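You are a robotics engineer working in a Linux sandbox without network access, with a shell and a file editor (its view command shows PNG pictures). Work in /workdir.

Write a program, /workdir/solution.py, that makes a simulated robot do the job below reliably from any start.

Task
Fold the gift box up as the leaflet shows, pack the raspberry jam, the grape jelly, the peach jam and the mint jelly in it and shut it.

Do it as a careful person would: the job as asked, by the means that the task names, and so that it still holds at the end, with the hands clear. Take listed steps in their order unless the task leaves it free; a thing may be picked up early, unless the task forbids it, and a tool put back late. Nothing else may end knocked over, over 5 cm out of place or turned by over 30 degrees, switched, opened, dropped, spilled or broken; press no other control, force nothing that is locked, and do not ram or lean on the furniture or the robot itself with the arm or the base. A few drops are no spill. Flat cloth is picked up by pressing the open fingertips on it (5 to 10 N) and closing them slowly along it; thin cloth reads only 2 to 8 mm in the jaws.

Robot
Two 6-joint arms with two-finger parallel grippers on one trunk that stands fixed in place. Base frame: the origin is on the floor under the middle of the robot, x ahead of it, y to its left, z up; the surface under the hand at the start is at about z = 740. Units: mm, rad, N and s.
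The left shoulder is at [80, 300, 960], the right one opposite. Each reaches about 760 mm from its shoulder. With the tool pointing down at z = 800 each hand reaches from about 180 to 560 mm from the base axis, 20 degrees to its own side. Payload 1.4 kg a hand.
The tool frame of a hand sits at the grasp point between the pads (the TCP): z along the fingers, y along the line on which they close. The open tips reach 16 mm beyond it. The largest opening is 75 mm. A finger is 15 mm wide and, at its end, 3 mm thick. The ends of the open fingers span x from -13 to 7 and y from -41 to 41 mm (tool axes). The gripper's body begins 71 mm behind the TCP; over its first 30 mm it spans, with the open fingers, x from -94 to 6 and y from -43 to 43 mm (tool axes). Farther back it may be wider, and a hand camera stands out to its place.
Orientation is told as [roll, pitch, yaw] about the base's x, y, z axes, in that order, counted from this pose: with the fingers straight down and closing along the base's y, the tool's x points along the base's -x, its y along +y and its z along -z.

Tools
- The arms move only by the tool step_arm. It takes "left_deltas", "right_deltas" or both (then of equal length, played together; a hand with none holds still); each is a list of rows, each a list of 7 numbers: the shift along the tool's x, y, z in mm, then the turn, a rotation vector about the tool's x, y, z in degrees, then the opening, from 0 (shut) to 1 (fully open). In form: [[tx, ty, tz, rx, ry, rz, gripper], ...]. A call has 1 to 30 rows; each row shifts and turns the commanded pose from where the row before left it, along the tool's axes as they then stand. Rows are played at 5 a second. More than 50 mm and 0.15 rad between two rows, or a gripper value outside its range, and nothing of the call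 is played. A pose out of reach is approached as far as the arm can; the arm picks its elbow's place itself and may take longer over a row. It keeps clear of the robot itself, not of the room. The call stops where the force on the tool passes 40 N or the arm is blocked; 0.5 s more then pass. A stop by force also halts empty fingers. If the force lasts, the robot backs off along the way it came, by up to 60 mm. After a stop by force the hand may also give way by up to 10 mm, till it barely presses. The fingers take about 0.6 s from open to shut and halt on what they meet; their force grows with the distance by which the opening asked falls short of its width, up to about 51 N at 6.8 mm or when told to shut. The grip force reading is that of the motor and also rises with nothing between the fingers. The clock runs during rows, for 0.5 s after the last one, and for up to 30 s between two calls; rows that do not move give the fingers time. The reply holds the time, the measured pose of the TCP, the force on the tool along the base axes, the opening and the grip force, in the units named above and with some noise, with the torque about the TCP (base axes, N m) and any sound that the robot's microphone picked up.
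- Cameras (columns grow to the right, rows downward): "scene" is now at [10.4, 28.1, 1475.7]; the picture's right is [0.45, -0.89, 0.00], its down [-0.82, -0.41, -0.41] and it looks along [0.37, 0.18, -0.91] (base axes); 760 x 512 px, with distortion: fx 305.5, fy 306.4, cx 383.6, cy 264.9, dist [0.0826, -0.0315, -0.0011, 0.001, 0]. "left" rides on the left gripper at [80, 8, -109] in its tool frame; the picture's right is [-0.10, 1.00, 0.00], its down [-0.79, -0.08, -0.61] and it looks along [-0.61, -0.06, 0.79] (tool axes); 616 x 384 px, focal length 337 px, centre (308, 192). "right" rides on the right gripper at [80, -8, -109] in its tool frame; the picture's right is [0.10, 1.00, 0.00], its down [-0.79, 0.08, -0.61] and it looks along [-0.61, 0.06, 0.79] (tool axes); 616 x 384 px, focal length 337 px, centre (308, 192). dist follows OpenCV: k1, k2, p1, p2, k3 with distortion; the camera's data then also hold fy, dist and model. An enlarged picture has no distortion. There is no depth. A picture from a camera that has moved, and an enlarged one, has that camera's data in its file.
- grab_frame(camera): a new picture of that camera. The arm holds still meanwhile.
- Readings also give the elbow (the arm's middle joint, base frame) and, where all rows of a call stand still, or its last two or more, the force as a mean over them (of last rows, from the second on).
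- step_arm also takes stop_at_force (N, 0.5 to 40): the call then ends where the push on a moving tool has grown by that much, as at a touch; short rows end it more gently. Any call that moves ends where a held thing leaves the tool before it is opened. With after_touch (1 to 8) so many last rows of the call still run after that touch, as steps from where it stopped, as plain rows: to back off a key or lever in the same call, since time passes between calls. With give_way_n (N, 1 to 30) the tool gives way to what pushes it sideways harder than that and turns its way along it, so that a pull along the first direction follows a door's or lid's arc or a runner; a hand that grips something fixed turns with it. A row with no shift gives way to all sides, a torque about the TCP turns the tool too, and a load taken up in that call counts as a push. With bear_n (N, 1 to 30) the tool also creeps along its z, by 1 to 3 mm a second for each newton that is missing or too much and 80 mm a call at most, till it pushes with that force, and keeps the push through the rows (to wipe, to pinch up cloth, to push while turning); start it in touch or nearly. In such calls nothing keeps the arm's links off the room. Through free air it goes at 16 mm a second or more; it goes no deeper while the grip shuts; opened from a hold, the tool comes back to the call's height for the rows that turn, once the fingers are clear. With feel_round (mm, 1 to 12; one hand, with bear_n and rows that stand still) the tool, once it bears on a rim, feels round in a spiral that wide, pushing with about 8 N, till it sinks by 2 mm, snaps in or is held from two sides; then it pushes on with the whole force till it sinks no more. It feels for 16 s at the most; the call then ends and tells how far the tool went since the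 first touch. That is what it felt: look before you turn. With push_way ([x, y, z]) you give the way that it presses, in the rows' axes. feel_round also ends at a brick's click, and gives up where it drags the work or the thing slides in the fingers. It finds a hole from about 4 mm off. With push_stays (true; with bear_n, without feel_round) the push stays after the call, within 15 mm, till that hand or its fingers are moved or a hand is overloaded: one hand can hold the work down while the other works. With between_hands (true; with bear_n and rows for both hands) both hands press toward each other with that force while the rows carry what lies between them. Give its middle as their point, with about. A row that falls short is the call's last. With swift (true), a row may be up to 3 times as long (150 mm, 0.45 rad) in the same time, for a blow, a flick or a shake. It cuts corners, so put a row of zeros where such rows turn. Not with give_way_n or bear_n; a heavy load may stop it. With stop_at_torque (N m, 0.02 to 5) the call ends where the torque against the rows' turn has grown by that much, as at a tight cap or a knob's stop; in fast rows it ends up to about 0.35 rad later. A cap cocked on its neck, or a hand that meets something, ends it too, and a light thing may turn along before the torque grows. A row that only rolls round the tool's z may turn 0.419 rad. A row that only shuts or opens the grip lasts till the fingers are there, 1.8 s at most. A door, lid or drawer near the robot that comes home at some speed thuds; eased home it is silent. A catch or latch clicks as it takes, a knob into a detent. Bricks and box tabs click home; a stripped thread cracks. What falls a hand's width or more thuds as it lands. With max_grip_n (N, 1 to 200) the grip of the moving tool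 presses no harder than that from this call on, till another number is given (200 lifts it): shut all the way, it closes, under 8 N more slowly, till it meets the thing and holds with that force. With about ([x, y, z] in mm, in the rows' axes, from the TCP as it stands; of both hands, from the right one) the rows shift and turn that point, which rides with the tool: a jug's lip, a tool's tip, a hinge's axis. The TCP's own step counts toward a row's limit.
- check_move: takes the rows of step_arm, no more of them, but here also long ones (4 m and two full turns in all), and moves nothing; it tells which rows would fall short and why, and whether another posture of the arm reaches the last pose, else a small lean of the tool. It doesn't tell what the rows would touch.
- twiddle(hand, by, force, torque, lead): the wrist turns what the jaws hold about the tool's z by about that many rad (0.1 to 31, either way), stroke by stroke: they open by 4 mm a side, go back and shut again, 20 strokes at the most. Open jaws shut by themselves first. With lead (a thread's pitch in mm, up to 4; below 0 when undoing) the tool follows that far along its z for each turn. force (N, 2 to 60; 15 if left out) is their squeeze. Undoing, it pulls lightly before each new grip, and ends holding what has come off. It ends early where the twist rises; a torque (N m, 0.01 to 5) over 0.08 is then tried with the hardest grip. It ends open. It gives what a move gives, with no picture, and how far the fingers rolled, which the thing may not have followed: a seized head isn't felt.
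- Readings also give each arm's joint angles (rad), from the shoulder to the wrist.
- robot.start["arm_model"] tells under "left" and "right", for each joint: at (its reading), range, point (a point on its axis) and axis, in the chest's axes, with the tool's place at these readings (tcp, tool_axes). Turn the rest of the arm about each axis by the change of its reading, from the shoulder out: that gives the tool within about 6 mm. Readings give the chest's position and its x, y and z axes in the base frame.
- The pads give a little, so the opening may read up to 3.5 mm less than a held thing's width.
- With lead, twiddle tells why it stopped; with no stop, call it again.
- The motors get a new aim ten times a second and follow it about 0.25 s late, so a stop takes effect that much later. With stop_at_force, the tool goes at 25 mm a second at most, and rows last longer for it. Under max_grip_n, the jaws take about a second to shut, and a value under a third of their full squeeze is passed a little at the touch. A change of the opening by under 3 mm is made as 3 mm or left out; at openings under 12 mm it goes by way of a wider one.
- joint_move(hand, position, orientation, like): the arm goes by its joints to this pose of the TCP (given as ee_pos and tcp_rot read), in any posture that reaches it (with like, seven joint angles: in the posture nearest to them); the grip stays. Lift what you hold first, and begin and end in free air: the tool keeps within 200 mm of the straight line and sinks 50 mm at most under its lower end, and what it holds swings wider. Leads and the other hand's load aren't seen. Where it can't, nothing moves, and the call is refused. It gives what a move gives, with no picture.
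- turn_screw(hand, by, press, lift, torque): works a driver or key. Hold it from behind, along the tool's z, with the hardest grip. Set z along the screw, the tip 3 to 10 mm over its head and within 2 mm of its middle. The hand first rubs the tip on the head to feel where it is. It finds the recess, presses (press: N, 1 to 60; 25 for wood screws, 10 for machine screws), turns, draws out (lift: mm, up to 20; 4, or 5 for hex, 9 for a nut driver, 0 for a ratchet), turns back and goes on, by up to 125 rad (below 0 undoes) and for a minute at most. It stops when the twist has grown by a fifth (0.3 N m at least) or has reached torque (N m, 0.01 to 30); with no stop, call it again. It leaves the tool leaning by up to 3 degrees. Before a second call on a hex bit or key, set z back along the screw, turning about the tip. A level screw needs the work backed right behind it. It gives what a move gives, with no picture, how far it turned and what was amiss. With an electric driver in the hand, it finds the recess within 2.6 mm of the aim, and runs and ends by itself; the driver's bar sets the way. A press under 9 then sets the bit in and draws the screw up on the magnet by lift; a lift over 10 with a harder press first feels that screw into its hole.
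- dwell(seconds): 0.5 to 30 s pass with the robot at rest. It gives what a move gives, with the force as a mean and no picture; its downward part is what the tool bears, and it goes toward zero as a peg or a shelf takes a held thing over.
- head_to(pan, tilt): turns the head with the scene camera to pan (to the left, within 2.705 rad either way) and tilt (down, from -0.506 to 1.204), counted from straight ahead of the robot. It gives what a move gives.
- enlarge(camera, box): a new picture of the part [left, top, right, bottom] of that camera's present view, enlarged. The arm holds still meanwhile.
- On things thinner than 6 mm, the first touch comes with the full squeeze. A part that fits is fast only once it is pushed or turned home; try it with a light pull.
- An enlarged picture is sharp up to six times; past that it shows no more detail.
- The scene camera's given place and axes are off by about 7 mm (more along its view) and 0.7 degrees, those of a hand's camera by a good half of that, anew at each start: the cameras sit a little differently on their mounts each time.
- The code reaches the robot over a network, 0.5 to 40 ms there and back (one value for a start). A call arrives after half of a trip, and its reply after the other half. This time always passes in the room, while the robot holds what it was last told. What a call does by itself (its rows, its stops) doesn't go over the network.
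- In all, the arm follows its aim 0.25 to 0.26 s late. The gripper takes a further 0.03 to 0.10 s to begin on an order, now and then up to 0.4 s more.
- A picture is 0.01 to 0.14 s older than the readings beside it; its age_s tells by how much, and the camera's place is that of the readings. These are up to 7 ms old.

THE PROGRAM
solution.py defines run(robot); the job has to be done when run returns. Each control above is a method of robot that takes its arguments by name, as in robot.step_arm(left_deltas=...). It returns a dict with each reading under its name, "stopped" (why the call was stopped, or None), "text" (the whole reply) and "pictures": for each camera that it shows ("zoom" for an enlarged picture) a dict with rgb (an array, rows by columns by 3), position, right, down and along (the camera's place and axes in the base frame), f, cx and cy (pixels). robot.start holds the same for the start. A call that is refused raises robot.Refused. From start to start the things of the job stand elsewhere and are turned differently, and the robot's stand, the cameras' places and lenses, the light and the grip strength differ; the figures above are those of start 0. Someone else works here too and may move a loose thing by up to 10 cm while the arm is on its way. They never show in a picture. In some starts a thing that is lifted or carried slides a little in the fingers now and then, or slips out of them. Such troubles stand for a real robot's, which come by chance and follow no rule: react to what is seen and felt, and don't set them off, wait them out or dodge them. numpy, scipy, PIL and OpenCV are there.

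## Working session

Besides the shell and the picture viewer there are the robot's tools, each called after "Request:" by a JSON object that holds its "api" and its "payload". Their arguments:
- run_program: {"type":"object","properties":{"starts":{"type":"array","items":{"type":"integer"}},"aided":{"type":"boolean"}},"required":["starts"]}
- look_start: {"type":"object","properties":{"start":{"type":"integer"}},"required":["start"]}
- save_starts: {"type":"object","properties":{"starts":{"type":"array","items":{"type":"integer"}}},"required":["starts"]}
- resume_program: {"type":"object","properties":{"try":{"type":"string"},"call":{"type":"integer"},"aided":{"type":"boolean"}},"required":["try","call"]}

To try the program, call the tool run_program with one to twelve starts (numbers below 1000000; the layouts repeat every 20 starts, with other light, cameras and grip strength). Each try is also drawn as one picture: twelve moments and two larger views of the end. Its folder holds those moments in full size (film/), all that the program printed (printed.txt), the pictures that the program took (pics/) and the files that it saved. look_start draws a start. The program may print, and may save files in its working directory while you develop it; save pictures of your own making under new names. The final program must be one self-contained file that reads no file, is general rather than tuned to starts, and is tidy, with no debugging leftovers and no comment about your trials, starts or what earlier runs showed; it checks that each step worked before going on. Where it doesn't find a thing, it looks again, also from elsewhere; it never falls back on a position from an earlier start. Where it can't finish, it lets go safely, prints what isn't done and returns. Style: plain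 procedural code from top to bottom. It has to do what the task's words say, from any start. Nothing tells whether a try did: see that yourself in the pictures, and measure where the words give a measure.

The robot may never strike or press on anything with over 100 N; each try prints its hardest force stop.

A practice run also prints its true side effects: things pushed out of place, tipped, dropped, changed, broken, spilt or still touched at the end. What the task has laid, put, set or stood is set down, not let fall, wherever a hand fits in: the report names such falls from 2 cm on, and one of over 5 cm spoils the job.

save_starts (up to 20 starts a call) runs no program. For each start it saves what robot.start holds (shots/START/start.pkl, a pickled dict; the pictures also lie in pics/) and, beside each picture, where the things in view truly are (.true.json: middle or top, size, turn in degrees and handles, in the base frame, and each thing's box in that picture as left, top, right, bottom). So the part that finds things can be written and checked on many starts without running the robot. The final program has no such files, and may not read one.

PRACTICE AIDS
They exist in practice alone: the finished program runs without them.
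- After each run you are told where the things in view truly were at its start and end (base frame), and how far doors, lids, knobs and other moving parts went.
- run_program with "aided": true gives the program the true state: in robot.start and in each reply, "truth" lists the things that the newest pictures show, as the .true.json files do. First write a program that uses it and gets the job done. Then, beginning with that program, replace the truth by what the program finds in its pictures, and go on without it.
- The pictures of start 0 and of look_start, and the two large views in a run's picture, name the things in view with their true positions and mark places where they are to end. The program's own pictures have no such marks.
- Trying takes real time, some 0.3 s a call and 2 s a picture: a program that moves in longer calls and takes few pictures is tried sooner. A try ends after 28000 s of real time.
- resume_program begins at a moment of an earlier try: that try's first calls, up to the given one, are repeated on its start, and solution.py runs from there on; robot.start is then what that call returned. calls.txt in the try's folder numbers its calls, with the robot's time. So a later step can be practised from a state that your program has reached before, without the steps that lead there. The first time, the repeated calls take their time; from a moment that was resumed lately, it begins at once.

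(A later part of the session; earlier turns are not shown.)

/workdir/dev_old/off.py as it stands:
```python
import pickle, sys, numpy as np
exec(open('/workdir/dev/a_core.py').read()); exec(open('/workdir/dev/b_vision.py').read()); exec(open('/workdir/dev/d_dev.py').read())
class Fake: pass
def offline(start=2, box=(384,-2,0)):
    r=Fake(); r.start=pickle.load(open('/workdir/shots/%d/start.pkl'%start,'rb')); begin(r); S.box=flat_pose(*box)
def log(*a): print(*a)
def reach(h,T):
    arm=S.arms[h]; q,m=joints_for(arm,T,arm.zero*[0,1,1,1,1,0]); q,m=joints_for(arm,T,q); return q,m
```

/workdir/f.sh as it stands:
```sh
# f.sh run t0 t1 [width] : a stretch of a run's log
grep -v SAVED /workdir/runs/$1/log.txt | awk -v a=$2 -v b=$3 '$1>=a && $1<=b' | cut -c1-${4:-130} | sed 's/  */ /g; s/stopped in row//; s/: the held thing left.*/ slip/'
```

```bash
cd /workdir; cat dev/b_vision.py dev/b_wthings.py
```

```text
# ---------------------------------------------------------------- cameras

# The left half of the flat blank's outline, from the thumb notch round to the tuck flap.
HALF_OUTLINE = [
    (-95.8, 0), (-96.6, 4), (-98.8, 7.4), (-102.2, 9.7), (-106.2, 10.5), (-106.2, 121.3), (-104.5, 121.3),
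    (-104, 132.5), (-88.8, 157.5), (-48.8, 157.5), (-45, 154), (-43.3, 154), (-43.3, 189.5), (-39.5, 189.5),
    (-36.3, 258.3), (-9, 258.3), (-8, 261.3), (8, 261.3), (9, 258.3), (36.3, 258.3), (39.5, 189.5), (43.3, 189.5),
    (43.3, 154), (45, 154), (48.8, 157.5), (88.8, 157.5), (104, 132.5), (104.5, 121.3), (109, 121.3), (112.5, 131),
    (120, 143.5), (131, 156), (142.5, 168.5), (160.5, 168.5), (180, 113.3), (186.5, 113.3), (186.5, 108), (224, 108),
    (234, 105.5), (241, 99), (244.5, 90), (245, 84)]
OUTLINE = np.array(HALF_OUTLINE + [(x, -y) for x, y in HALF_OUTLINE[:0:-1]], float)
CARD = 3.0
HEAD_TILT = 1.12
TIP_CORNERS = np.array([[6.2, 39.0, TIP_Z], [6.2, -39.0, TIP_Z]])


def along_outline(corners, step):
    """Points spread along a clockwise outline, and the outward direction at each."""
    points, normals = [], []
    for a, b in zip(corners, np.roll(corners, -1, 0)):
        count = max(1, int(np.linalg.norm(b - a) / step))
        direction = unit(b - a)
        points += [a + (k + 0.5) / count * (b - a) for k in range(count)]
        normals += [[-direction[1], direction[0]]] * count
    return np.array(points), np.array(normals)


def told_pose(picture):
    return pose(nearest_rotation(np.array([picture["right"], picture["down"], picture["along"]]).T), picture["position"])


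def project(picture, camera, points):
    """Pixel coordinates (a pixel's middle is at a half) of points, for a camera at that pose."""
    local = carry(inverse(camera), points)
    depth = np.maximum(local[..., 2], 1.0)
    x, y = local[..., 0] / depth, local[..., 1] / depth
    if picture.get("dist") is not None:
        k1, k2, p1, p2, k3 = picture["dist"]
        r = np.minimum(x * x + y * y, 2.6)
        gain = 1 + r * (k1 + r * (k2 + r * k3))
        x, y = x * gain + 2 * p1 * x * y + p2 * (r + 2 * x * x), y * gain + p1 * (r + 2 * y * y) + 2 * p2 * x * y
    return np.stack([picture["cx"] + picture["f"] * x, picture["cy"] + picture.get("fy", picture["f"]) * y], -1)


def on_level(picture, camera, pixels, height):
    """Where the rays through pixels of an undistorted picture meet a level plane."""
    pixels = np.asarray(pixels, float)
    rays = np.concatenate([(pixels - [picture["cx"], picture["cy"]]) / picture["f"], np.ones_like(pixels[..., :1])], -1)
    rays = rays @ camera[:3, :3].T
    return camera[:3, 3] + rays * (height - camera[2, 3]) / np.minimum(rays[..., 2:], -1e-3)


def sample(image, pixels, outside=0.0):
    return map_coordinates(image, [pixels[..., 1] - 0.5, pixels[..., 0] - 0.5], order=1, cval=outside)


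def redness(picture):
    """Positive on card, negative on the green table, near zero on the robot and the walls."""
    rgb = picture["rgb"].astype(np.float32)
    return cv2.GaussianBlur((rgb[..., 0] - rgb[..., 1]) / (rgb.mean(2) + 10), (0, 0), 0.8)


def hand_eye(arm, fit=None):
    fit = arm.fit if fit is None else fit
    return arm.eye @ pose(turn(np.radians(fit[EYE_TURN])), fit[EYE_SHIFT])


def hand_picture(hand):
    """A new picture of a hand's camera, with the camera's true pose under "at"."""
    picture, arm = dict(note(S.robot.grab_frame(camera=hand))["pictures"][hand]), S.arms[hand]
    if arm.eye is None:
        arm.eye = inverse(read_pose(hand)) @ told_pose(picture)
    picture["at"] = tool_now(hand) @ hand_eye(arm)
    return picture


def scene_picture(points=None):
    """A new picture of the head's camera, enlarged round the points if there are any."""
    if points is None:
        S.wide = picture = dict(note(S.robot.grab_frame(camera="scene"))["pictures"]["scene"])
    else:
        pixels = project(S.wide, S.wide["at"], points)
        size = np.array(S.wide["rgb"].shape[1::-1], float)
        half = min(max(np.ptp(pixels, axis=0) / size), 1) * size / 2
        middle = np.clip((pixels.min(0) + pixels.max(0)) / 2, half, size - half)
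        corners = [int(value) for value in np.r_[middle - half, middle + half]]
        picture = dict(note(S.robot.enlarge(camera="scene", box=corners))["pictures"]["zoom"])
    picture["at"] = told_pose(picture) @ S.scene_error
    return picture


def turn_head(pan):
    """Turn the head and return the picture from there."""
    note(S.robot.head_to(pan=pan, tilt=HEAD_TILT))
    return scene_picture()


def from_above(picture, image, xs, ys, height):
    """The image redrawn on a level grid: rows along xs, columns along ys."""
    grid = np.stack(np.meshgrid(xs, ys, [height], indexing="ij"), -1)[:, :, 0]
    pixels = (project(picture, picture["at"], grid) - 0.5).astype(np.float32)
    return cv2.remap(image, pixels[..., 0], pixels[..., 1], cv2.INTER_LINEAR)


def spot_blank(picture):
    """Rough pose of the flat blank anywhere on the table, and how well it matches (0 to 1)."""
    cell = 4.0
    xs, ys = np.arange(-150, 950, cell), np.arange(-750, 750, cell)
    view = np.clip(from_above(picture, redness(picture), xs, ys, TABLE + CARD) / 0.15, -1, 1)
    best = (-1, None)
    for yaw in np.arange(-46, 47, 2.0):
        corners = OUTLINE @ rot_z(yaw)[:2, :2].T / cell + 75
        inside = cv2.fillPoly(np.zeros((151, 151), np.uint8), [np.int32(corners[:, ::-1] * 16)], 1, shift=4)
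        kernel = np.ones((9, 9), np.uint8)
        model = 2.0 * inside - cv2.dilate(inside, kernel) - 0.8 * cv2.erode(inside, kernel)
        score = cv2.matchTemplate(view, model.astype(np.float32), cv2.TM_CCORR) / np.abs(model).sum()
        row, column = np.unravel_index(score.argmax(), score.shape)
        if score.max() > best[0]:
            best = (score.max(), flat_pose(xs[row + 75], ys[column + 75], yaw))
    return best[1], best[0]


def nudged(camera, change):
    """The camera turned about itself (300 units a radian) and shifted."""
    return pose(turn(change[:3] / 300) @ camera[:3, :3], camera[:3, 3] + change[3:])


def fit_camera(picture, camera):
    """Pose of the camera in the flat blank's frame, from a guess. Also how sure it is, and the edge points seen."""
    points, normals = along_outline(OUTLINE, 2.0)
    red = redness(picture)
    rgb = picture["rgb"].astype(np.float32)
    near = np.ones((7, 7), np.uint8)
    border = (cv2.dilate(np.uint8((red > 0.08) & (rgb[..., 1] > 1.1 * rgb[..., 2])), near)
              & cv2.dilate(np.uint8(red < -0.08), near)
              & (np.uint8(red > 0) - cv2.erode(np.uint8(red > 0), np.ones((3, 3), np.uint8))))
    pixels = np.argwhere(border)[::4, ::-1] + 0.5
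    if len(pixels) < 30:
        return camera, np.zeros((6, 6)), 0
    tree, change = cKDTree(points), np.zeros(6)

    def on_blank(change):
        return on_level(picture, nudged(camera, change), pixels, 2.0)[:, :2]

    for reach in (20, 20, 14, 10, 10, 7, 5, 4, 3, 2, 2, 1, 1):
        distance, index = tree.query(on_blank(change))
        close = distance < 3 * reach + 2
        change = least_squares(
            lambda c: np.r_[((on_blank(c) - points[index]) * normals[index]).sum(1)[close], 0.05 * c],
            change, loss="cauchy", f_scale=reach / 1.5, max_nfev=6).x
    for reach in (6, 5):
        camera = nudged(camera, change)
        facing = ((camera[:2, 3] - points) * normals).sum(1) > 0
        edge = np.c_[points, np.where(facing, 0, CARD)]
        spots = project(picture, camera, edge)
        run = project(picture, camera, edge + np.c_[normals[:, 1], -normals[:, 0], np.zeros(len(edge))]) - spots
        across = unit(np.c_[run[:, 1], -run[:, 0]] + 1e-9)
        steps = np.arange(-reach, reach + 0.01, 0.25)
        probes = spots[:, None] + steps[:, None] * across[:, None]
        colour, profile = sample(red, probes), sample(rgb[..., 1] - rgb[..., 0], probes)
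        seen = (colour[:, :4].mean(1) > 0.08) & (colour[:, -4:].mean(1) < -0.08)
        low, high = profile[:, :4].mean(1, keepdims=True), profile[:, -4:].mean(1, keepdims=True)
        found = spots + across * (reach + 0.125 - 0.25 * np.clip((profile - low) / (high - low + 1e-6), 0, 1).sum(1))[:, None]
        result = least_squares(
            lambda c: np.r_[((project(picture, nudged(camera, c), edge) - found) * across).sum(1)[seen], 0.02 * c],
            np.zeros(6), loss="cauchy", f_scale=0.5)
        change = result.x
    return nudged(camera, change), result.jac.T @ result.jac / 4, int((np.abs(result.fun[:-6]) < 1).sum())


def find_fingertips(picture, eye):
    """Pixels of the open fingers' outer corners, or None where they don't stand out."""
    found = []
    for u, v in project(picture, eye, TIP_CORNERS):
        left, top = int(u - 35), int(v - 35)
        patch = picture["rgb"][top:top + 80, left:left + 70, 1].astype(np.float32)
        patch = cv2.GaussianBlur(cv2.resize(patch, None, fx=4, fy=4, interpolation=cv2.INTER_CUBIC), (0, 0), 1.5)
        _, labels = cv2.connectedComponents(np.uint8(patch < (np.percentile(patch[-60:], 15) + np.median(patch[:40])) / 2))
        rows, columns = np.nonzero(labels == np.bincount(labels[-1], minlength=2)[1:].argmax() + 1)
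        if len(rows) < 1500 or rows.min() < 8:
            return None
        found.append([left + (columns[rows < rows.min() + 8].mean() + 0.5) / 4, top + rows.min() / 4])
    return np.array(found)


# ---------------------------------------------------------------- calibration

def refit_arm(arm):
    """Fit the arm's errors to the views that its camera has had of the blank and of its own fingertips."""
    def misses(fit):
        parts = [(fit - USUAL) / SPREAD]
        eye = hand_eye(arm, fit)
        for joints, torques, seen, weight in arm.views:
            camera = true_pose(arm, joints, fit, torques) @ eye
            parts.append(weight @ np.r_[300 * rotvec(camera[:3, :3] @ seen[:3, :3].T), camera[:3, 3] - seen[:3, 3]])
        if arm.tips:
            parts.append((project(arm.lens, eye, TIP_CORNERS) - np.median(arm.tips, axis=0)).ravel() / 0.5)
        return np.concatenate(parts)

    result = least_squares(misses, arm.fit, x_scale=SPREAD, loss="soft_l1", f_scale=2.0, max_nfev=12)
    arm.fit = result.x
    return np.linalg.norm(result.fun[24:24 + 6 * len(arm.views)].reshape(-1, 6), axis=1)


def view_blank(hand):
    """Add a view of the flat blank to the hand's calibration. Tells whether it was of use."""
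    arm = S.arms[hand]
    picture = hand_picture(hand)
    camera, sureness, count = fit_camera(picture, inverse(S.box) @ picture["at"])
    tips = find_fingertips(picture, hand_eye(arm, USUAL))
    if tips is not None:
        arm.lens, arm.tips = picture, arm.tips + [tips]
    if count < 120:
        return False
    to_room = np.kron(np.eye(2), S.box[:3, :3])
    doubt = to_room @ np.linalg.inv(sureness) @ to_room.T + np.diag([0.5, 0.5, 0.5, 0.6, 0.6, 0.6]) ** 2
    joints = read_joints(hand)
    arm.views.append((joints, weight_torques(arm, joints), S.box @ camera, np.linalg.cholesky(np.linalg.inv(doubt)).T))
    misses = refit_arm(arm)
    arm.aim = true_pose(arm, arm.joints)
    log(hand, "view", count, "misses", misses[-1], misses.max(), tips is not None)
    return True


def viewing_pose(hand, yaw, lean_x, lean_y, spot, height):
    """A pose at that height from which the hand's camera sees the spot of the box just above its fingertips."""
    side = SIDE[hand]
    axes = rot_x(side * lean_x) @ rot_y(lean_y) @ rot_z(side * yaw) @ DOWN
    ray, eye = axes @ unit([-0.45, 0, 0.89]), axes @ [80, 0, -109]
    target = carry(S.box, [spot[0], side * spot[1], 0])
    return pose(axes, target - ray * (height + eye[2]) / -ray[2] - eye)


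VIEWS = [(0, 0, 0, (40, 90), 210), (-60, 0, 0, (40, 90), 160), (-100, -10, 0, (20, 130), 130),
         (-45, 15, -25, (20, 110), 130), (0, -40, 0, (0, 130), 130), (40, 0, 15, (40, 120), 130),
         (0, 0, -10, (60, 140), 110), (-80, -25, 15, (-30, 90), 130), (-20, 0, 0, (-20, -60), 150)]


def park_pose(hand):
    return pose(rot_z(-20 * SIDE[hand]) @ DOWN, [230, 450 * SIDE[hand], 960])


def park(*hands):
    targets = {hand: park_pose(hand) for hand in hands if apart(S.arms[hand].aim, park_pose(hand))[0] > 30}
    if targets:
        fly(targets, FULL_GAP)


def blank_picture():
    return scene_picture(carry(S.box, [[x, y, 0] for x in (-125, 265) for y in (-280, 280)]))


def find_blank():
    """Find the flat blank with the head's camera. Returns the picture and that camera's pose in the blank's frame."""
    for pan in (0.0, 0.4, -0.4):
        S.box, match = spot_blank(turn_head(pan))
        picture = blank_picture()
        camera, _, count = fit_camera(picture, inverse(S.box) @ picture["at"])
        if count > 300:
            seen = picture["at"] @ inverse(camera)
            S.box = flat_pose(seen[0, 3], seen[1, 3], yaw_of(seen))
            log("blank", S.box[:2, 3], yaw_of(S.box), match, count)
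            return picture, camera
    raise Trouble("the flat box isn't to be seen")


def survey():
    """Find the blank and trim the pose of the head's camera by it, since it lies on the table."""
    park(*HANDS)
    S.scene_error = np.eye(4)
    picture, camera = find_blank()
    S.scene_error = inverse(picture["at"]) @ S.box @ camera
    S.leaflet = spot_leaflet(turn_head(0.0))
    log("leaflet", S.leaflet[S.leaflet[:, 2] < 741][[0, -1], :2].tolist() if len(S.leaflet) else None)
    find_jars()


def calibrate(views):
    """Show the flat blank to both hands' cameras. If it was moved meanwhile, those views are taken again."""
    for _ in range(3):
        before, kept = S.box, {hand: (list(arm.views), arm.fit) for hand, arm in S.arms.items()}
        for hand, arm in S.arms.items():
            for view in views:
                targets = [viewing_pose(hand, *view[:3], spot, view[4]) for spot in (view[3], (20, 190), (150, 130))]
                targets = [target for target in targets if reach(hand, target)[1] > 0 and target[0, 3] > 190]
                if targets:
                    fly({hand: targets[0]}, FULL_GAP)
                    view_blank(hand)
            park(hand)
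        find_blank()
        if max(apart(before, S.box) / np.array([2, 0.5])) < 1 and all(len(arm.views) > 2 for arm in S.arms.values()):
            return
        for hand, arm in S.arms.items():
            arm.views, arm.fit = kept[hand]
            take_stock(hand)
    raise Trouble("the hands' cameras didn't get a steady view of the flat box")


# ---------------------------------------------------------------- the jars and the leaflet in pictures

JAR_HEIGHT = 42.0
JAR_WIDTH = 43.0
# The colour of the ring on each jar's lid, as a share of its label's white.
FLAVOURS = {"raspberry jam": (0.57, 0.17, 0.15), "grape jelly": (0.28, 0.15, 0.17),
            "peach jam": (0.89, 0.58, 0.25), "mint jelly": (0.34, 0.52, 0.23)}


def circle(radius, count=24):
    angles = np.linspace(0, 2 * np.pi, count, endpoint=False)
    return np.reshape(radius, (-1, 1)) * np.c_[np.cos(angles), np.sin(angles), np.zeros(count)]


def colours_at(picture, points):
    pixels = project(picture, picture["at"], points)
    return np.stack([sample(picture["rgb"][..., k].astype(np.float32), pixels) for k in range(3)], -1)


def read_lid(picture, place):
    """The middle of a lid near this place and its ring's colour, or None: a white label in a ring in a gold rim."""
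    white = np.percentile(colours_at(picture, place + circle(11)), 75, axis=0) + 1
    radii = np.arange(19.5, 10, -0.25)
    pale = colours_at(picture, place + np.array([circle(radius) for radius in radii]))[..., 2] > 0.6 * white[2]
    edge = radii[(pale[:-4] & pale[2:-2] & pale[4:]).argmax(0)]
    edge = np.where(np.abs(edge - np.median(edge)) < 2.5, edge, np.median(edge))
    ring, rim = (colours_at(picture, place + circle(edge + beyond)) / white for beyond in (1.8, 4.5))
    golden = np.mean((rim[:, 0] > rim[:, 2] + 0.1) & (rim[:, 1] > rim[:, 2] + 0.03))
    if VERBOSE: log("lid", place[:2], "gold %.2f edge %.1f" % (golden, np.median(edge)), (100 * np.median(ring, axis=0)).round(), white)  # dev
    if golden < 0.65 or np.mean(ring[:, 2] < 0.55) < 0.8 or not 12.5 < np.median(edge) < 17.5:
        return None
    return tuple((place + 2 * circle(edge).mean(0))[:2]), np.median(ring, axis=0)


def spot_lids(picture, middle, size, height=TABLE + JAR_HEIGHT):
    """The jars that stand within a square of the table, as {flavour: (x, y)}."""
    xs, ys = (np.arange(centre - size, centre + size, 1.0) for centre in middle)
    view = from_above(picture, picture["rgb"].min(2).astype(np.float32), xs, ys, height)
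    view = cv2.morphologyEx(view, cv2.MORPH_CLOSE, cv2.getStructuringElement(cv2.MORPH_ELLIPSE, (5, 5)))
    radius = np.hypot(*np.mgrid[-21:22, -21:22])
    model = np.where(radius < 21, np.clip(15.3 - radius, 0, 1) - 0.5, 0).astype(np.float32)
    score = cv2.GaussianBlur(cv2.matchTemplate(view, model, cv2.TM_CCOEFF_NORMED), (0, 0), 0.7)
    peaks = np.argwhere((score > 0.55) & (score == cv2.dilate(score, np.ones((25, 25), np.uint8))) & (view[21:-21, 21:-21] > 20))
    lids = [lid for lid in (read_lid(picture, np.array([xs[row + 21], ys[column + 21], height])) for row, column in peaks) if lid]
    costs = np.array([[np.linalg.norm(ring - colour) for colour in FLAVOURS.values()] for _, ring in lids]).reshape(-1, 4)
    return {list(FLAVOURS)[flavour]: lids[lid][0] for lid, flavour in zip(*linear_sum_assignment(costs))}


def find_jars():
    """Look for the jars that aren't packed yet; if one is missing, also with the head turned and the hands elsewhere."""
    S.jars = {}
    for pan in (0.0, 0.45, -0.45):
        if pan:
            fly({hand: raised(park_pose(hand), 120) for hand in HANDS}, FULL_GAP)
            turn_head(pan)
        for side in (1, -1):
            picture = scene_picture([[x, side * y, TABLE + 40] for x in (170, 740) for y in (-40, 640)])
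            S.jars = {**spot_lids(picture, (450, side * 330), 400), **S.jars}
        S.jars = {name: place for name, place in S.jars.items() if name not in S.packed}
        if len(S.jars) + len(S.packed) == len(FLAVOURS):
            break
    if pan:
        turn_head(0.0)
    log("jars", {name[0]: v3(place) for name, place in S.jars.items()})


def spot_leaflet(picture):
    """Points on the leaflet, which leans back on its stand behind the blank; none if it isn't seen."""
    xs, ys = np.arange(S.box[0, 3] + 200, S.box[0, 3] + 480, 3.0), np.arange(-520, 700, 3.0)
    rgb = from_above(picture, picture["rgb"], xs, ys, TABLE + 3).astype(np.float32)
    pale = rgb.min(2) > np.maximum(0.75 * rgb.max(2), 0.62 * np.percentile(rgb.min(2), 97))
    _, labels, stats, _ = cv2.connectedComponentsWithStats(cv2.morphologyEx(np.uint8(pale), cv2.MORPH_CLOSE, np.ones((3, 3))))
    green = from_above(picture, redness(picture), xs, ys, TABLE) < -0.08
    sheet = (stats[labels, cv2.CC_STAT_AREA] > 600) & (labels > 0)
    rows = sheet.argmax(0)
    columns = np.nonzero((rows > 4) & green[rows - 4, np.arange(len(ys))])[0]
    foot, best = np.c_[xs[rows[columns]], ys[columns]], np.zeros((0, 2))
    for slope in np.arange(-0.35, 0.36, 0.02):
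        offsets = foot[:, 0] - slope * foot[:, 1]
        agree = (np.abs(offsets[:, None] - offsets) < 4) & (np.abs(foot[:, 1:] - foot[:, 1]) < 430)
        if len(foot) and agree.sum(1).max() > len(best):
            best = foot[agree[agree.sum(1).argmax()]]
    if len(best) < 40:
        return np.zeros((0, 3))
    slope, offset = np.polyfit(best[:, 1], best[:, 0], 1)
    low, high = np.percentile(best[:, 1], [1, 99])
    return np.array([[offset + slope * y + 0.5 * up, y - slope * 0.5 * up, TABLE + 0.86 * up]
                     for y in np.arange(min(low, high - 430), max(high, low + 430) + 1, 15) for up in range(0, 305, 15)])
```

```bash
cd /workdir; cat dev/c_2jars.py; cat dev/off.py dev/looktest.py dev/showims.py
```

```text
# ---------------------------------------------------------------- handling the jars

PACK_LEAN = 40
JAR_SQUEEZE = 25
# For each jar in turn: where along the box it is lowered in, and where it is then set down.
SLOTS = [(58, 75), (8, 27), (-40, -18), (-71, -68)]
# What the blank and the hands need of the table (x from, x to, y from, y to) round the flat and the standing box.
FLAT_ROOM = [(-170, 285, -215, 215), (-85, 135, -305, 320), (125, 315, -305, 0)]
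STANDING_ROOM = [(-200, 188, -300, 300), (-200, 116, -435, 435)]


def jar_grip(place, yaw, lean):
    """The pose that holds a jar standing at a place of the table."""
    axes = tool_axes(0, 0, lean)
    return flat_pose(place[0], place[1], yaw) @ pose(axes, [lean / 10, 0, 29] - axes @ TIP)


def best_grips(hand, name, places, leans):
    """Poses of one yaw and lean that hold the jar at each of these places, with the most ease and room."""
    jars = S.jars
    S.jars = {each: place for each, place in jars.items() if each != name}
    things = cKDTree(obstacles())
    S.jars = jars

    def merit(grip):
        joints, margin = reach(hand, grip)
        middles, radii = arm_balls(hand, grip, FULL_GAP, joints)
        room = (things.query(middles)[0] - radii).min()
        return min(margin, reach(hand, raised(grip, 60))[1], room / 60, 0.4) - 0.001 * abs(yaw_of(grip @ pose(DOWN)))

    return max(([jar_grip(place, yaw, lean) for place in places] for yaw in range(-90, 91, 15) for lean in leans),
               key=lambda grips: min(merit(grip) for grip in grips))


def sight_jar(hand, name):
    """Check a jar's place with the hand's camera. Returns how far it stands from where it was thought to be."""
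    before = S.jars[name]
    seen = spot_lids(hand_picture(hand), before, 150)
    log("sight", name[0], v3(before), v3(seen[name]) if name in seen else None)
    if name not in seen:
        raise Trouble("the " + name + " isn't where it was")
    S.jars[name] = seen[name]
    return np.subtract(seen[name], before)


def pick_jar(hand, name, leans, goal=None):
    """Go to a jar, keeping it in sight, and take hold of it. Returns the grip."""
    for _ in range(4):
        grip = best_grips(hand, name, [S.jars[name]] + ([goal] if goal else []), leans)[0]
        fly({hand: raised(backed(grip, 30), 40)}, FULL_GAP)
        shift = sight_jar(hand, name)
        if np.linalg.norm(shift) > 15:
            continue
        grip = pose(place=[*shift, 0]) @ grip
        go(hand, to(raised(backed(grip, 15), 18), pace=15))
        shift = sight_jar(hand, name)
        if np.linalg.norm(shift) < 6:
            break
        go(hand, raised(grip, 60))
    else:
        raise Trouble("the " + name + " doesn't stay in place")
    grip = pose(place=[*shift, 0]) @ grip
    go(hand, to(raised(grip, -2), pace=10))
    go(hand, to(gap=0), max_grip_n=JAR_SQUEEZE)
    st(hand, "jar")
    if not 36 < gap_now(hand) < 47:
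        raise Trouble("the " + name + " isn't in the hand")
    del S.jars[name]
    S.arms[hand].load = name
    return grip


def release_jar(hand, gap):
    if gap_now(hand) < 30:
        raise Trouble("the " + S.arms[hand].load + " slipped out of the hand")
    S.arms[hand].load = None
    go(hand, to(gap=gap), to(), max_grip_n=200)


def in_the_way(places, flat_goal):
    """Which of these places the blank or the hands will need."""
    points = np.c_[places, np.full(len(places), TABLE)]
    needed = np.zeros(len(points), bool)
    for frame, zones in ((flat_goal, FLAT_ROOM), (standing_goal(), STANDING_ROOM)):
        x, y, _ = carry(inverse(frame), points).T
        for x0, x1, y0, y1 in zones:
            needed |= (x0 < x) & (x < x1) & (y0 < y) & (y < y1)
    blank = np.vstack([panel.grid for panel in PANELS.values()])
    swept = np.vstack([carry(between(S.box, flat_goal, share), blank) for share in np.linspace(0, 1, 12)])
    return needed | (cKDTree(swept).query(points)[0] < JAR_WIDTH / 2 + 14)


def free_place(hand, name, flat_goal):
    """The nearest place of bare table where this jar is out of the way, and whether it can go there at table height."""
    start = np.array(S.jars[name])
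    others = np.array([place for each, place in S.jars.items() if each != name] + [(0, 0)])
    places = np.array([(x, SIDE[hand] * y) for x in range(300, 621, 10) for y in range(220, 521, 10)], float)
    rings = np.c_[places, np.full(len(places), TABLE)][:, None] + np.vstack([circle(20, 8), circle(42, 16)])
    bare = sample(redness(S.wide), project(S.wide, S.wide["at"], rings)) < -0.04
    usable = (bare | (np.linalg.norm(rings[..., :2] - start, axis=2) < 65)).all(1)
    for shift in circle(12, 6):
        usable &= ~in_the_way(places + shift[:2], flat_goal)
    usable &= cKDTree(others).query(places)[0] > 90
    usable &= cKDTree(np.vstack([S.leaflet, [0, 0, 0]])[:, :2]).query(places)[0] > 80
    ways = start + np.linspace(0.15, 1, 18)[:, None, None] * (places - start)
    clear = cKDTree(others).query(ways)[0].min(0) > 62
    costs = np.linalg.norm(places - start, axis=1) + 150 * ~clear + 0.6 * np.abs(places[:, 0] - 500)
    if not usable.any():
        raise Trouble("there is no room to stand the " + name + " aside")
    best = np.where(usable, costs, np.inf).argmin()
    return tuple(places[best]), clear[best]


def jars_in_the_way(flat_goal):
    names = sorted(S.jars, key=lambda name: -np.hypot(S.jars[name][0] - 300, S.jars[name][1]))
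    return [name for name in names if in_the_way([S.jars[name]], flat_goal)[0]]


def stand_aside(name, flat_goal):
    hand = "left" if S.jars[name][1] > 0 else "right"
    goal, clear = free_place(hand, name, flat_goal)
    log("aside", name[0], v3(S.jars[name]), v3(goal), clear)
    place, grip = S.jars[name], pick_jar(hand, name, (0, 20, 40), goal)
    middle = carry(grip, TIP)
    there = pose(place=[*(goal - middle[:2]), 0]) @ grip
    height = 10 if clear and np.linalg.norm(middle[:2] - place) < 20 else 58
    go(hand, to(raised(grip, height), pace=15), to(raised(there, height), pace=20), to(raised(there, 6), pace=15),
       to(raised(there, -2), pace=4))
    release_jar(hand, FULL_GAP)
    S.jars[name] = goal
    go(hand, to(raised(there, 30), pace=12), raised(there, 70))


def pack_jar(name):
    lower, y = SLOTS[len(S.packed)]
    hand = "left" if S.jars[name][1] > 0 else "right"
    axes = tool_axes(0, 0, PACK_LEAN)
    grip = pick_jar(hand, name, [PACK_LEAN])
    go(hand, to(raised(grip, 60), pace=20))
    fly({hand: at(axes, (-30, lower, 112))})
    go(hand, at(axes, (-6, lower, 108)), at(axes, (6, lower, 76)), to(at(axes, (12, lower, 37)), pace=12))
    go(hand, to(at(axes, (12, y, 36)), pace=8), to(at(axes, (12, y, 30)), pace=4))
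    st(hand, "set")
    release_jar(hand, 47)
    go(hand, to(at(axes, (6, y, 60)), pace=12), at(axes, (-20, y, 100)))


def see_packed():
    """Note which jars stand in the box."""
    picture = scene_picture(carry(S.box, [[x, y, 45] for x in (-70, 70) for y in (-150, 150)]))
    seen = spot_lids(picture, S.box[:2, 3], 150, TABLE + CARD + JAR_HEIGHT)
    inside = {name: carry(inverse(S.box), [*place, TABLE]) for name, place in seen.items()}
    log("packed", {name[0]: v3(place[:2]) for name, place in inside.items()})
    S.packed = [name for name, (x, y, _) in inside.items() if abs(x) < 30 and abs(y) < 100]
import pickle, sys, glob, numpy as np
for f in ['/workdir/dev/a_core.py']+sorted(glob.glob('/workdir/dev/b_*.py'))+sorted(glob.glob('/workdir/dev/c_*.py'))+['/workdir/dev/d_dev.py']: exec(open(f).read())
from PIL import Image, ImageDraw
class Fake: Refused=Exception
def offline(start=2, box=(350,0,0)):
    r=Fake(); r.start=pickle.load(open('/workdir/shots/%d/start.pkl'%start,'rb')); begin(r); S.box=flat_pose(*box); S.angles={}
def log(*a): print(*a)
def reach2(h,T):
    arm=S.arms[h]; q,m=joints_for(arm,T,arm.zero*[0,1,1,1,1,0]); q,m=joints_for(arm,T,q); return q,m
def _box(x0,x1,y0,y1,z0,z1,d=5):
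    g=np.stack(np.meshgrid(*[np.linspace(a,b,max(2,int(abs(b-a)/d)+1)) for a,b in((x0,x1),(y0,y1),(z0,z1))],indexing='ij'),-1)
    m=np.zeros(g.shape[:3],bool); m[[0,-1]]=m[:,[0,-1]]=m[:,:,[0,-1]]=True; return g[m]
def _finger():
    P=[]
    for z in np.arange(16,-63,-2.0):
        x0=np.interp(-z,[-16,5,32,52,62],[-6,-21,-47,-90,-90]); t=np.interp(-z,[-16,10,52,62],[2.8,6,21,21])
        for x in np.linspace(x0,6,max(3,int((6-x0)/3))): P+= [(x,0,z),(x,t,z)]
    return np.array(P)
FING=_finger()
def hand_parts(h,gap):
    cyl=np.array([(-44+29*np.cos(a),29*np.sin(a),z) for a in np.arange(0,6.28,.2) for z in np.arange(-83,-141,-6)])
    return {'f+':FING+[0,gap/2,0],'f-':FING*[1,-1,1]-[0,gap/2,0],'body':np.vstack([_box(-94,6,-43,43,-83,-62),cyl,_box(-80,-8,-36,36,-205,-140,8)]),
            'cam':np.vstack([_box(66,94,8*SIDE[h]-14,8*SIDE[h]+14,-134,-106),_box(-15,70,-5+4*SIDE[h],5+4*SIDE[h],-132,-120)])}
def panel_dist(name,frame,pts):
    p=carry(inverse(frame),pts); o=PANELS[name].outline; a=o; b=np.roll(o,-1,0); d=b-a
    w=p[:,None,:2]-a; t=np.clip((w*d).sum(2)/(d*d).sum(1),0,1); e=np.linalg.norm(w-t[...,None]*d,axis=2).min(1)
    cross=((a[:,1]>p[:,1:2])!=(b[:,1]>p[:,1:2]))&(p[:,:1]<a[:,0]+(p[:,1:2]-a[:,1])*d[:,0]/np.where(d[:,1]==0,1e-9,d[:,1]))
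    e=np.where(cross.sum(1)%2==1,-e,e); z=np.abs(p[:,2]-1.5)-1.5
    return np.where((e<0)&(z<0),np.maximum(e,z),np.hypot(np.maximum(e,0),np.maximum(z,0)))
def _cyl(p,a,t0,t1,r):
    u=unit(np.cross(a,[.3,.5,.8])); v=np.cross(a,u)
    return np.array([p+a*t+rr*(u*np.cos(f)+v*np.sin(f)) for t in np.linspace(t0,t1,max(3,int((t1-t0)/10))) for f in np.arange(0,6.28,.3) for rr in ((r,r/2,0) if t in (t0,t1) else (r,))])
def arm_parts(h,T):
    q,m=reach2(h,T); tool,p,a=chain(S.arms[h],q); I=inverse(tool)
    d=np.linalg.norm(p[2]-p[3])
    return {'wrist':carry(I,np.vstack([_cyl(p[4],a[4],-68,34,32),_cyl(p[3],a[3],-35,35,36)])),'fore':carry(I,_cyl(p[3],(p[2]-p[3])/d,0,d,35))}
def all_parts(h,T,gap):
    P=hand_parts(h,gap); P['body']=P['body'][P['body'][:,2]>-141]; return {**P,**arm_parts(h,T)}
def clear(h,T,gap,angles,lim=8,tag='',base=np.eye(4),other=None):
    F=panel_frames(angles); B=inverse(S.box)@T; out=[]
    for k,P in all_parts(h,T,gap).items():
        p=carry(B,P)
        if p[:,2].min()<lim: out.append('%s/table %.0f'%(k,p[:,2].min()))
        for n in PANELS:
            d=panel_dist(n,base@F[n],p)
            if d.min()<lim: out.append('%s/%s %.0f%s'%(k,abbr(n),d.min(),'' if k[:2] not in ('f+','f-') else '@z%.0f'%P[d.argmin(),2]))
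    if other is not None:
        o=np.vstack([carry(other[1],P) for P in all_parts(*other).values()]); m=np.vstack([carry(T,P) for P in all_parts(h,T,gap).values()])
        out.append('hands %.0f'%(cKDTree(o).query(m)[0].min()))
    q,m=reach2(h,T); arm=S.arms[h]; mar=np.minimum(q-arm.limits[:,0],arm.limits[:,1]-q); w=chain(arm,q)[1][3]
    print(tag,h[0],('MISS %.0f '%m if m>1 else '')+'j%d %.2f'%(mar.argmin(),mar.min()),'q2 %.2f'%q[2],'w',w.round(0),'|',', '.join(out))
def draw(items,angles,out='/tmp/a.png',sc=1.5):
    """items: [(hand,T,gap)]; three views"""
    F=panel_frames(angles); W=Image.new('RGB',(1500,900),'white'); D=ImageDraw.Draw(W)
    views=[lambda p:(450-p[...,1]*sc,330-p[...,2]*sc),lambda p:(1180+p[...,0]*sc,330-p[...,2]*sc),lambda p:(450-p[...,1]*sc,700-p[...,0]*sc)]
    for v in views:
        for i,(h,T,g) in enumerate(items):
            for P in hand_parts(h,g).values():
                u,w=v(carry(inverse(S.box)@T,P)); D.point(list(zip(u,w)),fill=['blue','red','green','purple'][i%4])
        for n,p in PANELS.items():
            u,w=v(carry(F[n],np.c_[p.outline,np.full(len(p.outline),1.5)])); D.polygon(list(zip(u,w)),outline='brown')
    W.save(out)
def pushed(h,T,gap,A,name,lo=0,hi=181):
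    """angle to which the hand drives this crease (scan from above)"""
    B=inverse(S.box)@T; P=carry(B,np.vstack([v for k,v in hand_parts(h,gap).items() if k in ('f+','f-')]))
    names=[n for n in PANELS if n==name or PANELS[n].parent==name and 'ear' not in n or name=='back' and n=='tuck' or name.endswith('outer') and n==name.replace('outer','inner')]
    for a in np.arange(hi,lo,-2):
        F=panel_frames({**A,name:a})
        if min(panel_dist(n,F[n],P).min() for n in names)<0.3: return a+1
    return lo
import json,time
def loadpic(f):
    p=json.load(open(f[:-4]+'.json')); p['rgb']=np.array(Image.open(f).convert('RGB')); p['at']=told_pose(p); return p
import sys
exec(open('/workdir/dev/off.py').read())
def overlay(picture,box,angles,sc=2):
    im=Image.fromarray(picture['rgb']); im=im.resize((im.width*sc,im.height*sc),Image.BICUBIC); D=ImageDraw.Draw(im); F=panel_frames(angles)
    allp=[]
    for n,p in PANELS.items():
        px=project(picture,picture['at'],carry(box@F[n],np.c_[p.outline,np.full(len(p.outline),1.5)]))*sc
        D.polygon([tuple(x) for x in px],outline='cyan'); allp.append(px)
    a=np.vstack(allp); return im.crop((*(a.min(0)-15).astype(int),*(a.max(0)+15).astype(int)))
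if __name__=='__main__':
  ims=[]
  for f in sys.argv[1:]:
    d=pickle.load(open(f,'rb')); t=time.time(); S.box,g=d['guess']
    if 'look00' in f or f==sys.argv[1]: A={}; pg={}
    S.angles={**A,**{k:v for k,v in g.items() if pg.get(k)!=v or k in d['names']}}; pg=d['angles']
    box,A=fit_box(d['picture'],d['names']); e=inverse(d['box'])@box
    print(f[-20:-4],'%.1fs'%(time.time()-t),'d %.1f %.1f %.1f'%(e[0,3],e[1,3],yaw_of(e)),' '.join('%s=%.0f%s'%(abbr(k),v,'(%.0f)'%d['seen'][k] if k in d['seen'] else '') for k,v in A.items() if v))
    ims.append(overlay(d['picture'],box,A))
  pickle.dump(ims,open('/tmp/ims.pkl','wb'))
import pickle,sys
from PIL import Image
ims=pickle.load(open('/tmp/ims.pkl','rb')); cols=int(sys.argv[1]); w=int(sys.argv[2]); sel=[ims[int(a)] for a in sys.argv[3:]] or ims
sel=[i.resize((w,int(i.height*w/i.width)),Image.LANCZOS) for i in sel]
rows=[sel[k:k+cols] for k in range(0,len(sel),cols)]; H=sum(max(i.height for i in r) for r in rows)
W=Image.new('RGB',(w*cols,H)); y=0
for r in rows:
    for k,i in enumerate(r): W.paste(i,(k*w,y))
    y+=max(i.height for i in r)
W.save('/tmp/a.png')
```

```bash
cd /workdir; sh f.sh 055_start27 740 900 170 | grep -v "out of reach" | head -70; ls runs/055_start27/look*
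```

```text
 745.8 tuck held l 43,-54,183 e -1,-1,2 F 1,-1,14 g2 RW=93 
 745.8 tuck TRUTH ([399.0, 7.0, 741.0], -91.0, 0) 
 747.3 rot l 19,-54,180 e 3,-1,1 F -2,-2,13 g2 lid=7 tuck=14 
 748.4 rot l 12,-55,173 e -1,0,1 F -2,2,10 g2 tuck=38 
 749.5 rot l 5,-55,164 e -1,0,1 F -3,-2,9 g2 tuck=57 
 750.6 rot l 0,-54,155 e 0,-1,1 F -3,1,8 g2 lid=5 tuck=71 
 751.8 on l 0,-54,153 e -1,-1,1 F -2,0,8 g14 
 752.7 on l 1,-54,149 e -2,-1,-1 F -3,-1,7 g17 tuck=81 
 754.1 on l -1,-54,137 e 0,-1,4 F -1,-1,7 g25 lid=7 tuck=102 
 755.5 on l -5,-49,112 e 5,-6,22 F -1,-1,4 g31 lid=2 tuck=129 
 757.1 on l -2,-47,103 e 5,-8,25 F -2,0,4 g37 tuck=137 
 766.9 LOOK 400,5,-1 true 400,6,-1 front=89 back=99 tuck=5 LT=83(92) LI=97(88) RT=83(92) RI=97(87)
 766.9 ===== bend the tuck flap 1
 777.5 tuck held l 31,-37,166 e 10,-18,18 F 2,-1,0 g0 lid=-0 tuck=78 
 777.5 tuck TRUTH ([400.0, 6.0, 741.0], -91.0, 0) 
 778.9 rot l 10,-37,159 e 12,-18,22 F 2,-1,2 g0 
 780.0 rot l 0,-36,146 e 11,-19,28 F 2,0,1 g0 lid=4 tuck=95 
 781.1 rot l -2,-38,137 e 5,-17,28 F 1,2,5 g0 tuck=108 
 782.3 rot l -5,-44,124 e 5,-11,32 F -1,0,4 g0 lid=3 tuck=120 
 783.0 on l -5,-45,125 e 4,-10,30 F 0,-1,3 g13 tuck=128 
 784.4 on l -7,-43,117 e 5,-12,31 F -1,0,2 g19 tuck=124 
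 785.3 on l -6,-44,115 e 5,-11,26 F -2,0,3 g22 lid=4 tuck=127 
 786.7 on l -6,-43,107 e 6,-12,27 F -2,0,2 g31 tuck=133 
 788.1 on l -6,-40,93 e 8,-15,35 F 1,-2,-1 g37 lid=1 tuck=80 
 797.5 LOOK 400,5,-1 true 400,6,-1 front=89 back=99 tuck=6 LT=83(92) LI=97(88) RT=83(92) RI=97(87)
 797.5 ===== bend the tuck flap 2
 807.0 tuck held l 27,-36,166 e 14,-19,19 F -2,1,0 g0 lid=-1 tuck=63 
 807.0 tuck TRUTH ([400.0, 6.0, 741.0], -91.0, 0) 
 808.3 rot l 11,-37,161 e 11,-18,21 F 2,-1,1 g0 lid=1 tuck=74 
 809.4 rot l 0,-37,148 e 10,-18,27 F 2,-1,1 g0 lid=5 tuck=91 
 810.5 rot l -3,-40,137 e 6,-15,28 F -1,0,4 g0 lid=2 tuck=108 
 811.6 rot l -5,-44,123 e 5,-11,33 F -1,1,2 g0 tuck=121 
 812.9 on l -4,-45,125 e 3,-10,30 F -1,0,3 g13 lid=4 tuck=128 
 814.3 on l -7,-44,116 e 5,-11,31 F -1,-2,1 g19 lid=2 tuck=124 
 815.2 on l -6,-43,114 e 4,-12,27 F -2,1,3 g22 lid=4 tuck=128 
 816.6 on l -6,-43,108 e 6,-12,27 F -1,1,3 g31 tuck=133 
 818.0 on l -6,-41,93 e 8,-14,35 F -1,0,1 g37 lid=1 tuck=83 
 827.3 LOOK 433,5,-1 true 400,6,-1 front=38 back=102 tuck=50 LFE=81(89) LT=83(92) LI=97(88) RFE=80(89) RW=102(93) RT=83(92) RI=97(87)
 827.3 LOOK 443,5,-1 true 400,6,-1 front=28 back=105 tuck=47 LFE=80(89) LT=83(92) LI=97(88) RFE=80(89) RT=83(92) RI=97(87)
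 827.3 ===== slide the box into reach 0
 849.8 LOOK 443,5,-1 true 400,6,-1 front=28 back=105 tuck=47 LFE=80(89) LT=83(92) LI=97(88) RFE=80(89) RT=83(92) RI=97(87)
 849.8 ===== slide the box into reach 1
 865.4 LOOK 443,5,-1 true 400,6,-1 front=28 back=105 tuck=47 LFE=80(89) LT=83(92) LI=97(88) RFE=80(89) RT=83(92) RI=97(87)
 865.4 ===== slide the box into reach 2
 881.6 LOOK 443,5,-1 true 400,6,-1 front=28 back=105 tuck=47 LFE=80(89) LT=83(92) LI=97(88) RFE=80(89) RT=83(92) RI=97(87)
runs/055_start27/look_0168.pkl
runs/055_start27/look_0198.pkl
runs/055_start27/look_0234.pkl
runs/055_start27/look_0240.pkl
runs/055_start27/look_0278.pkl
runs/055_start27/look_0313.pkl
runs/055_start27/look_0347.pkl
runs/055_start27/look_0353.pkl
runs/055_start27/look_0382.pkl
runs/055_start27/look_0388.pkl
runs/055_start27/look_0402.pkl
runs/055_start27/look_0418.pkl
runs/055_start27/look_0436.pkl
runs/055_start27/look_0453.pkl
runs/055_start27/look_0468.pkl
runs/055_start27/look_0487.pkl
runs/055_start27/look_0512.pkl
runs/055_start27/look_0534.pkl
runs/055_start27/look_0552.pkl
runs/055_start27/look_0570.pkl
runs/055_start27/look_0588.pkl
runs/055_start27/look_0589.pkl
runs/055_start27/look_0601.pkl
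runs/055_start27/look_0612.pkl
runs/055_start27/look_0623.pkl
```

```bash
cd /workdir; sh f.sh 055_start34 795 870 170 | grep -v "out of reach" | head -40; ls runs/055_start34/look* | tail -8; python3 dev/looktest.py runs/055_start27/look_0534.pkl runs/055_start27/look_0552.pkl runs/055_start27/look_0570.pkl runs/055_start27/look_0588.pkl; python3 dev/showims.py 2 700
```

```text
 795.1 on l -1,-54,131 e 1,-1,3 F -2,0,7 g29 tuck=114 
 796.1 on l -3,-50,108 e 5,-5,20 F -1,0,4 g36 lid=5 tuck=133 
 805.5 LOOK 399,-4,1 true 397,5,1 front=90 back=99 tuck=6 LT=83(93) LI=97(86) RT=83(93) RI=97(86)
 805.5 ===== bend the tuck flap 1
 815.8 tuck held l 35,-41,166 e 6,-14,19 F 0,0,0 g0 lid=-0 tuck=75 
 815.8 tuck TRUTH ([397.0, 5.0, 741.0], -89.0, 0) 
 817.4 rot l 15,-41,161 e 8,-14,21 F 2,-2,0 g0 
 818.5 rot l 3,-42,149 e 8,-13,25 F 0,0,1 g0 back=91 lid=5 tuck=87 
 819.6 rot l -4,-44,136 e 8,-11,28 F -1,1,3 g0 tuck=105 
 820.8 rot l -6,-48,125 e 6,-7,31 F 0,0,4 g0 tuck=119 
 821.5 on l -6,-48,124 e 5,-7,31 F -2,0,4 g13 lid=3 tuck=128 
 822.9 on l -7,-46,117 e 6,-9,31 F -2,-1,1 g19 tuck=123 
 823.9 on l -7,-46,114 e 6,-9,27 F -1,0,1 g22 tuck=126 
 825.3 on l -6,-46,109 e 5,-9,26 F -1,0,2 g31 tuck=132 
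 826.7 on l -4,-44,99 e 7,-11,29 F -1,0,3 g37 tuck=139 
 836.1 LOOK 435,-4,1 true 399,4,1 front=37 back=102 tuck=66 LFE=80(89) LT=83(93) LI=97(86) RFE=81(89) RT=83(93) RI=97(86)
 836.1 LOOK 443,-4,1 true 399,4,1 front=29 back=105 tuck=63 LFE=80(89) LT=83(93) LI=97(86) RFE=80(89) RT=83(93) RI=97(86)
 836.1 ===== slide the box into reach 0
 859.0 LOOK 451,-4,1 true 399,4,1 front=20 back=107 tuck=60 LFE=78(89) LT=83(93) LI=97(86) RFE=78(89) RT=83(93) RI=97(86)
 859.0 ===== slide the box into reach 1
runs/055_start34/look_0506.pkl
runs/055_start34/look_0528.pkl
runs/055_start34/look_0546.pkl
runs/055_start34/look_0564.pkl
runs/055_start34/look_0565.pkl
runs/055_start34/look_0576.pkl
runs/055_start34/look_0587.pkl
runs/055_start34/look_0598.pkl
tart27/look_0534 3.1s d 0.2 -1.4 -0.4 front=88 back=70 LFE=87(89) LBE=82 LW=90(93) LO=90(90) LT=83(92) LI=97(88) RFE=84(89) RBE=93 RW=90(93) RO=90(90) RT=83(92) RI=97(87)
tart27/look_0552 3.6s d 0.2 -0.8 -0.3 front=89 back=99 tuck=5 LFE=87(89) LBE=82 LW=98(93) LO=90(90) LT=83(92) LI=97(88) RFE=84(89) RBE=94 RW=99(93) RO=90(90) RT=83(92) RI=97(87)
tart27/look_0570 3.3s d 0.2 -0.8 -0.3 front=89 back=99 tuck=6 LFE=87(89) LBE=82 LW=98(93) LO=89(90) LT=83(92) LI=97(88) RFE=84(89) RBE=94 RW=99(93) RO=90(90) RT=83(92) RI=97(87)
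tart27/look_0588 3.9s d 32.6 -0.3 -0.3 front=38 back=102 tuck=50 LFE=81(89) LBE=82 LW=92(93) LO=90(90) LT=83(92) LI=97(88) RFE=80(89) RBE=91 RW=102(93) RO=89(90) RT=83(92) RI=97(87)
```

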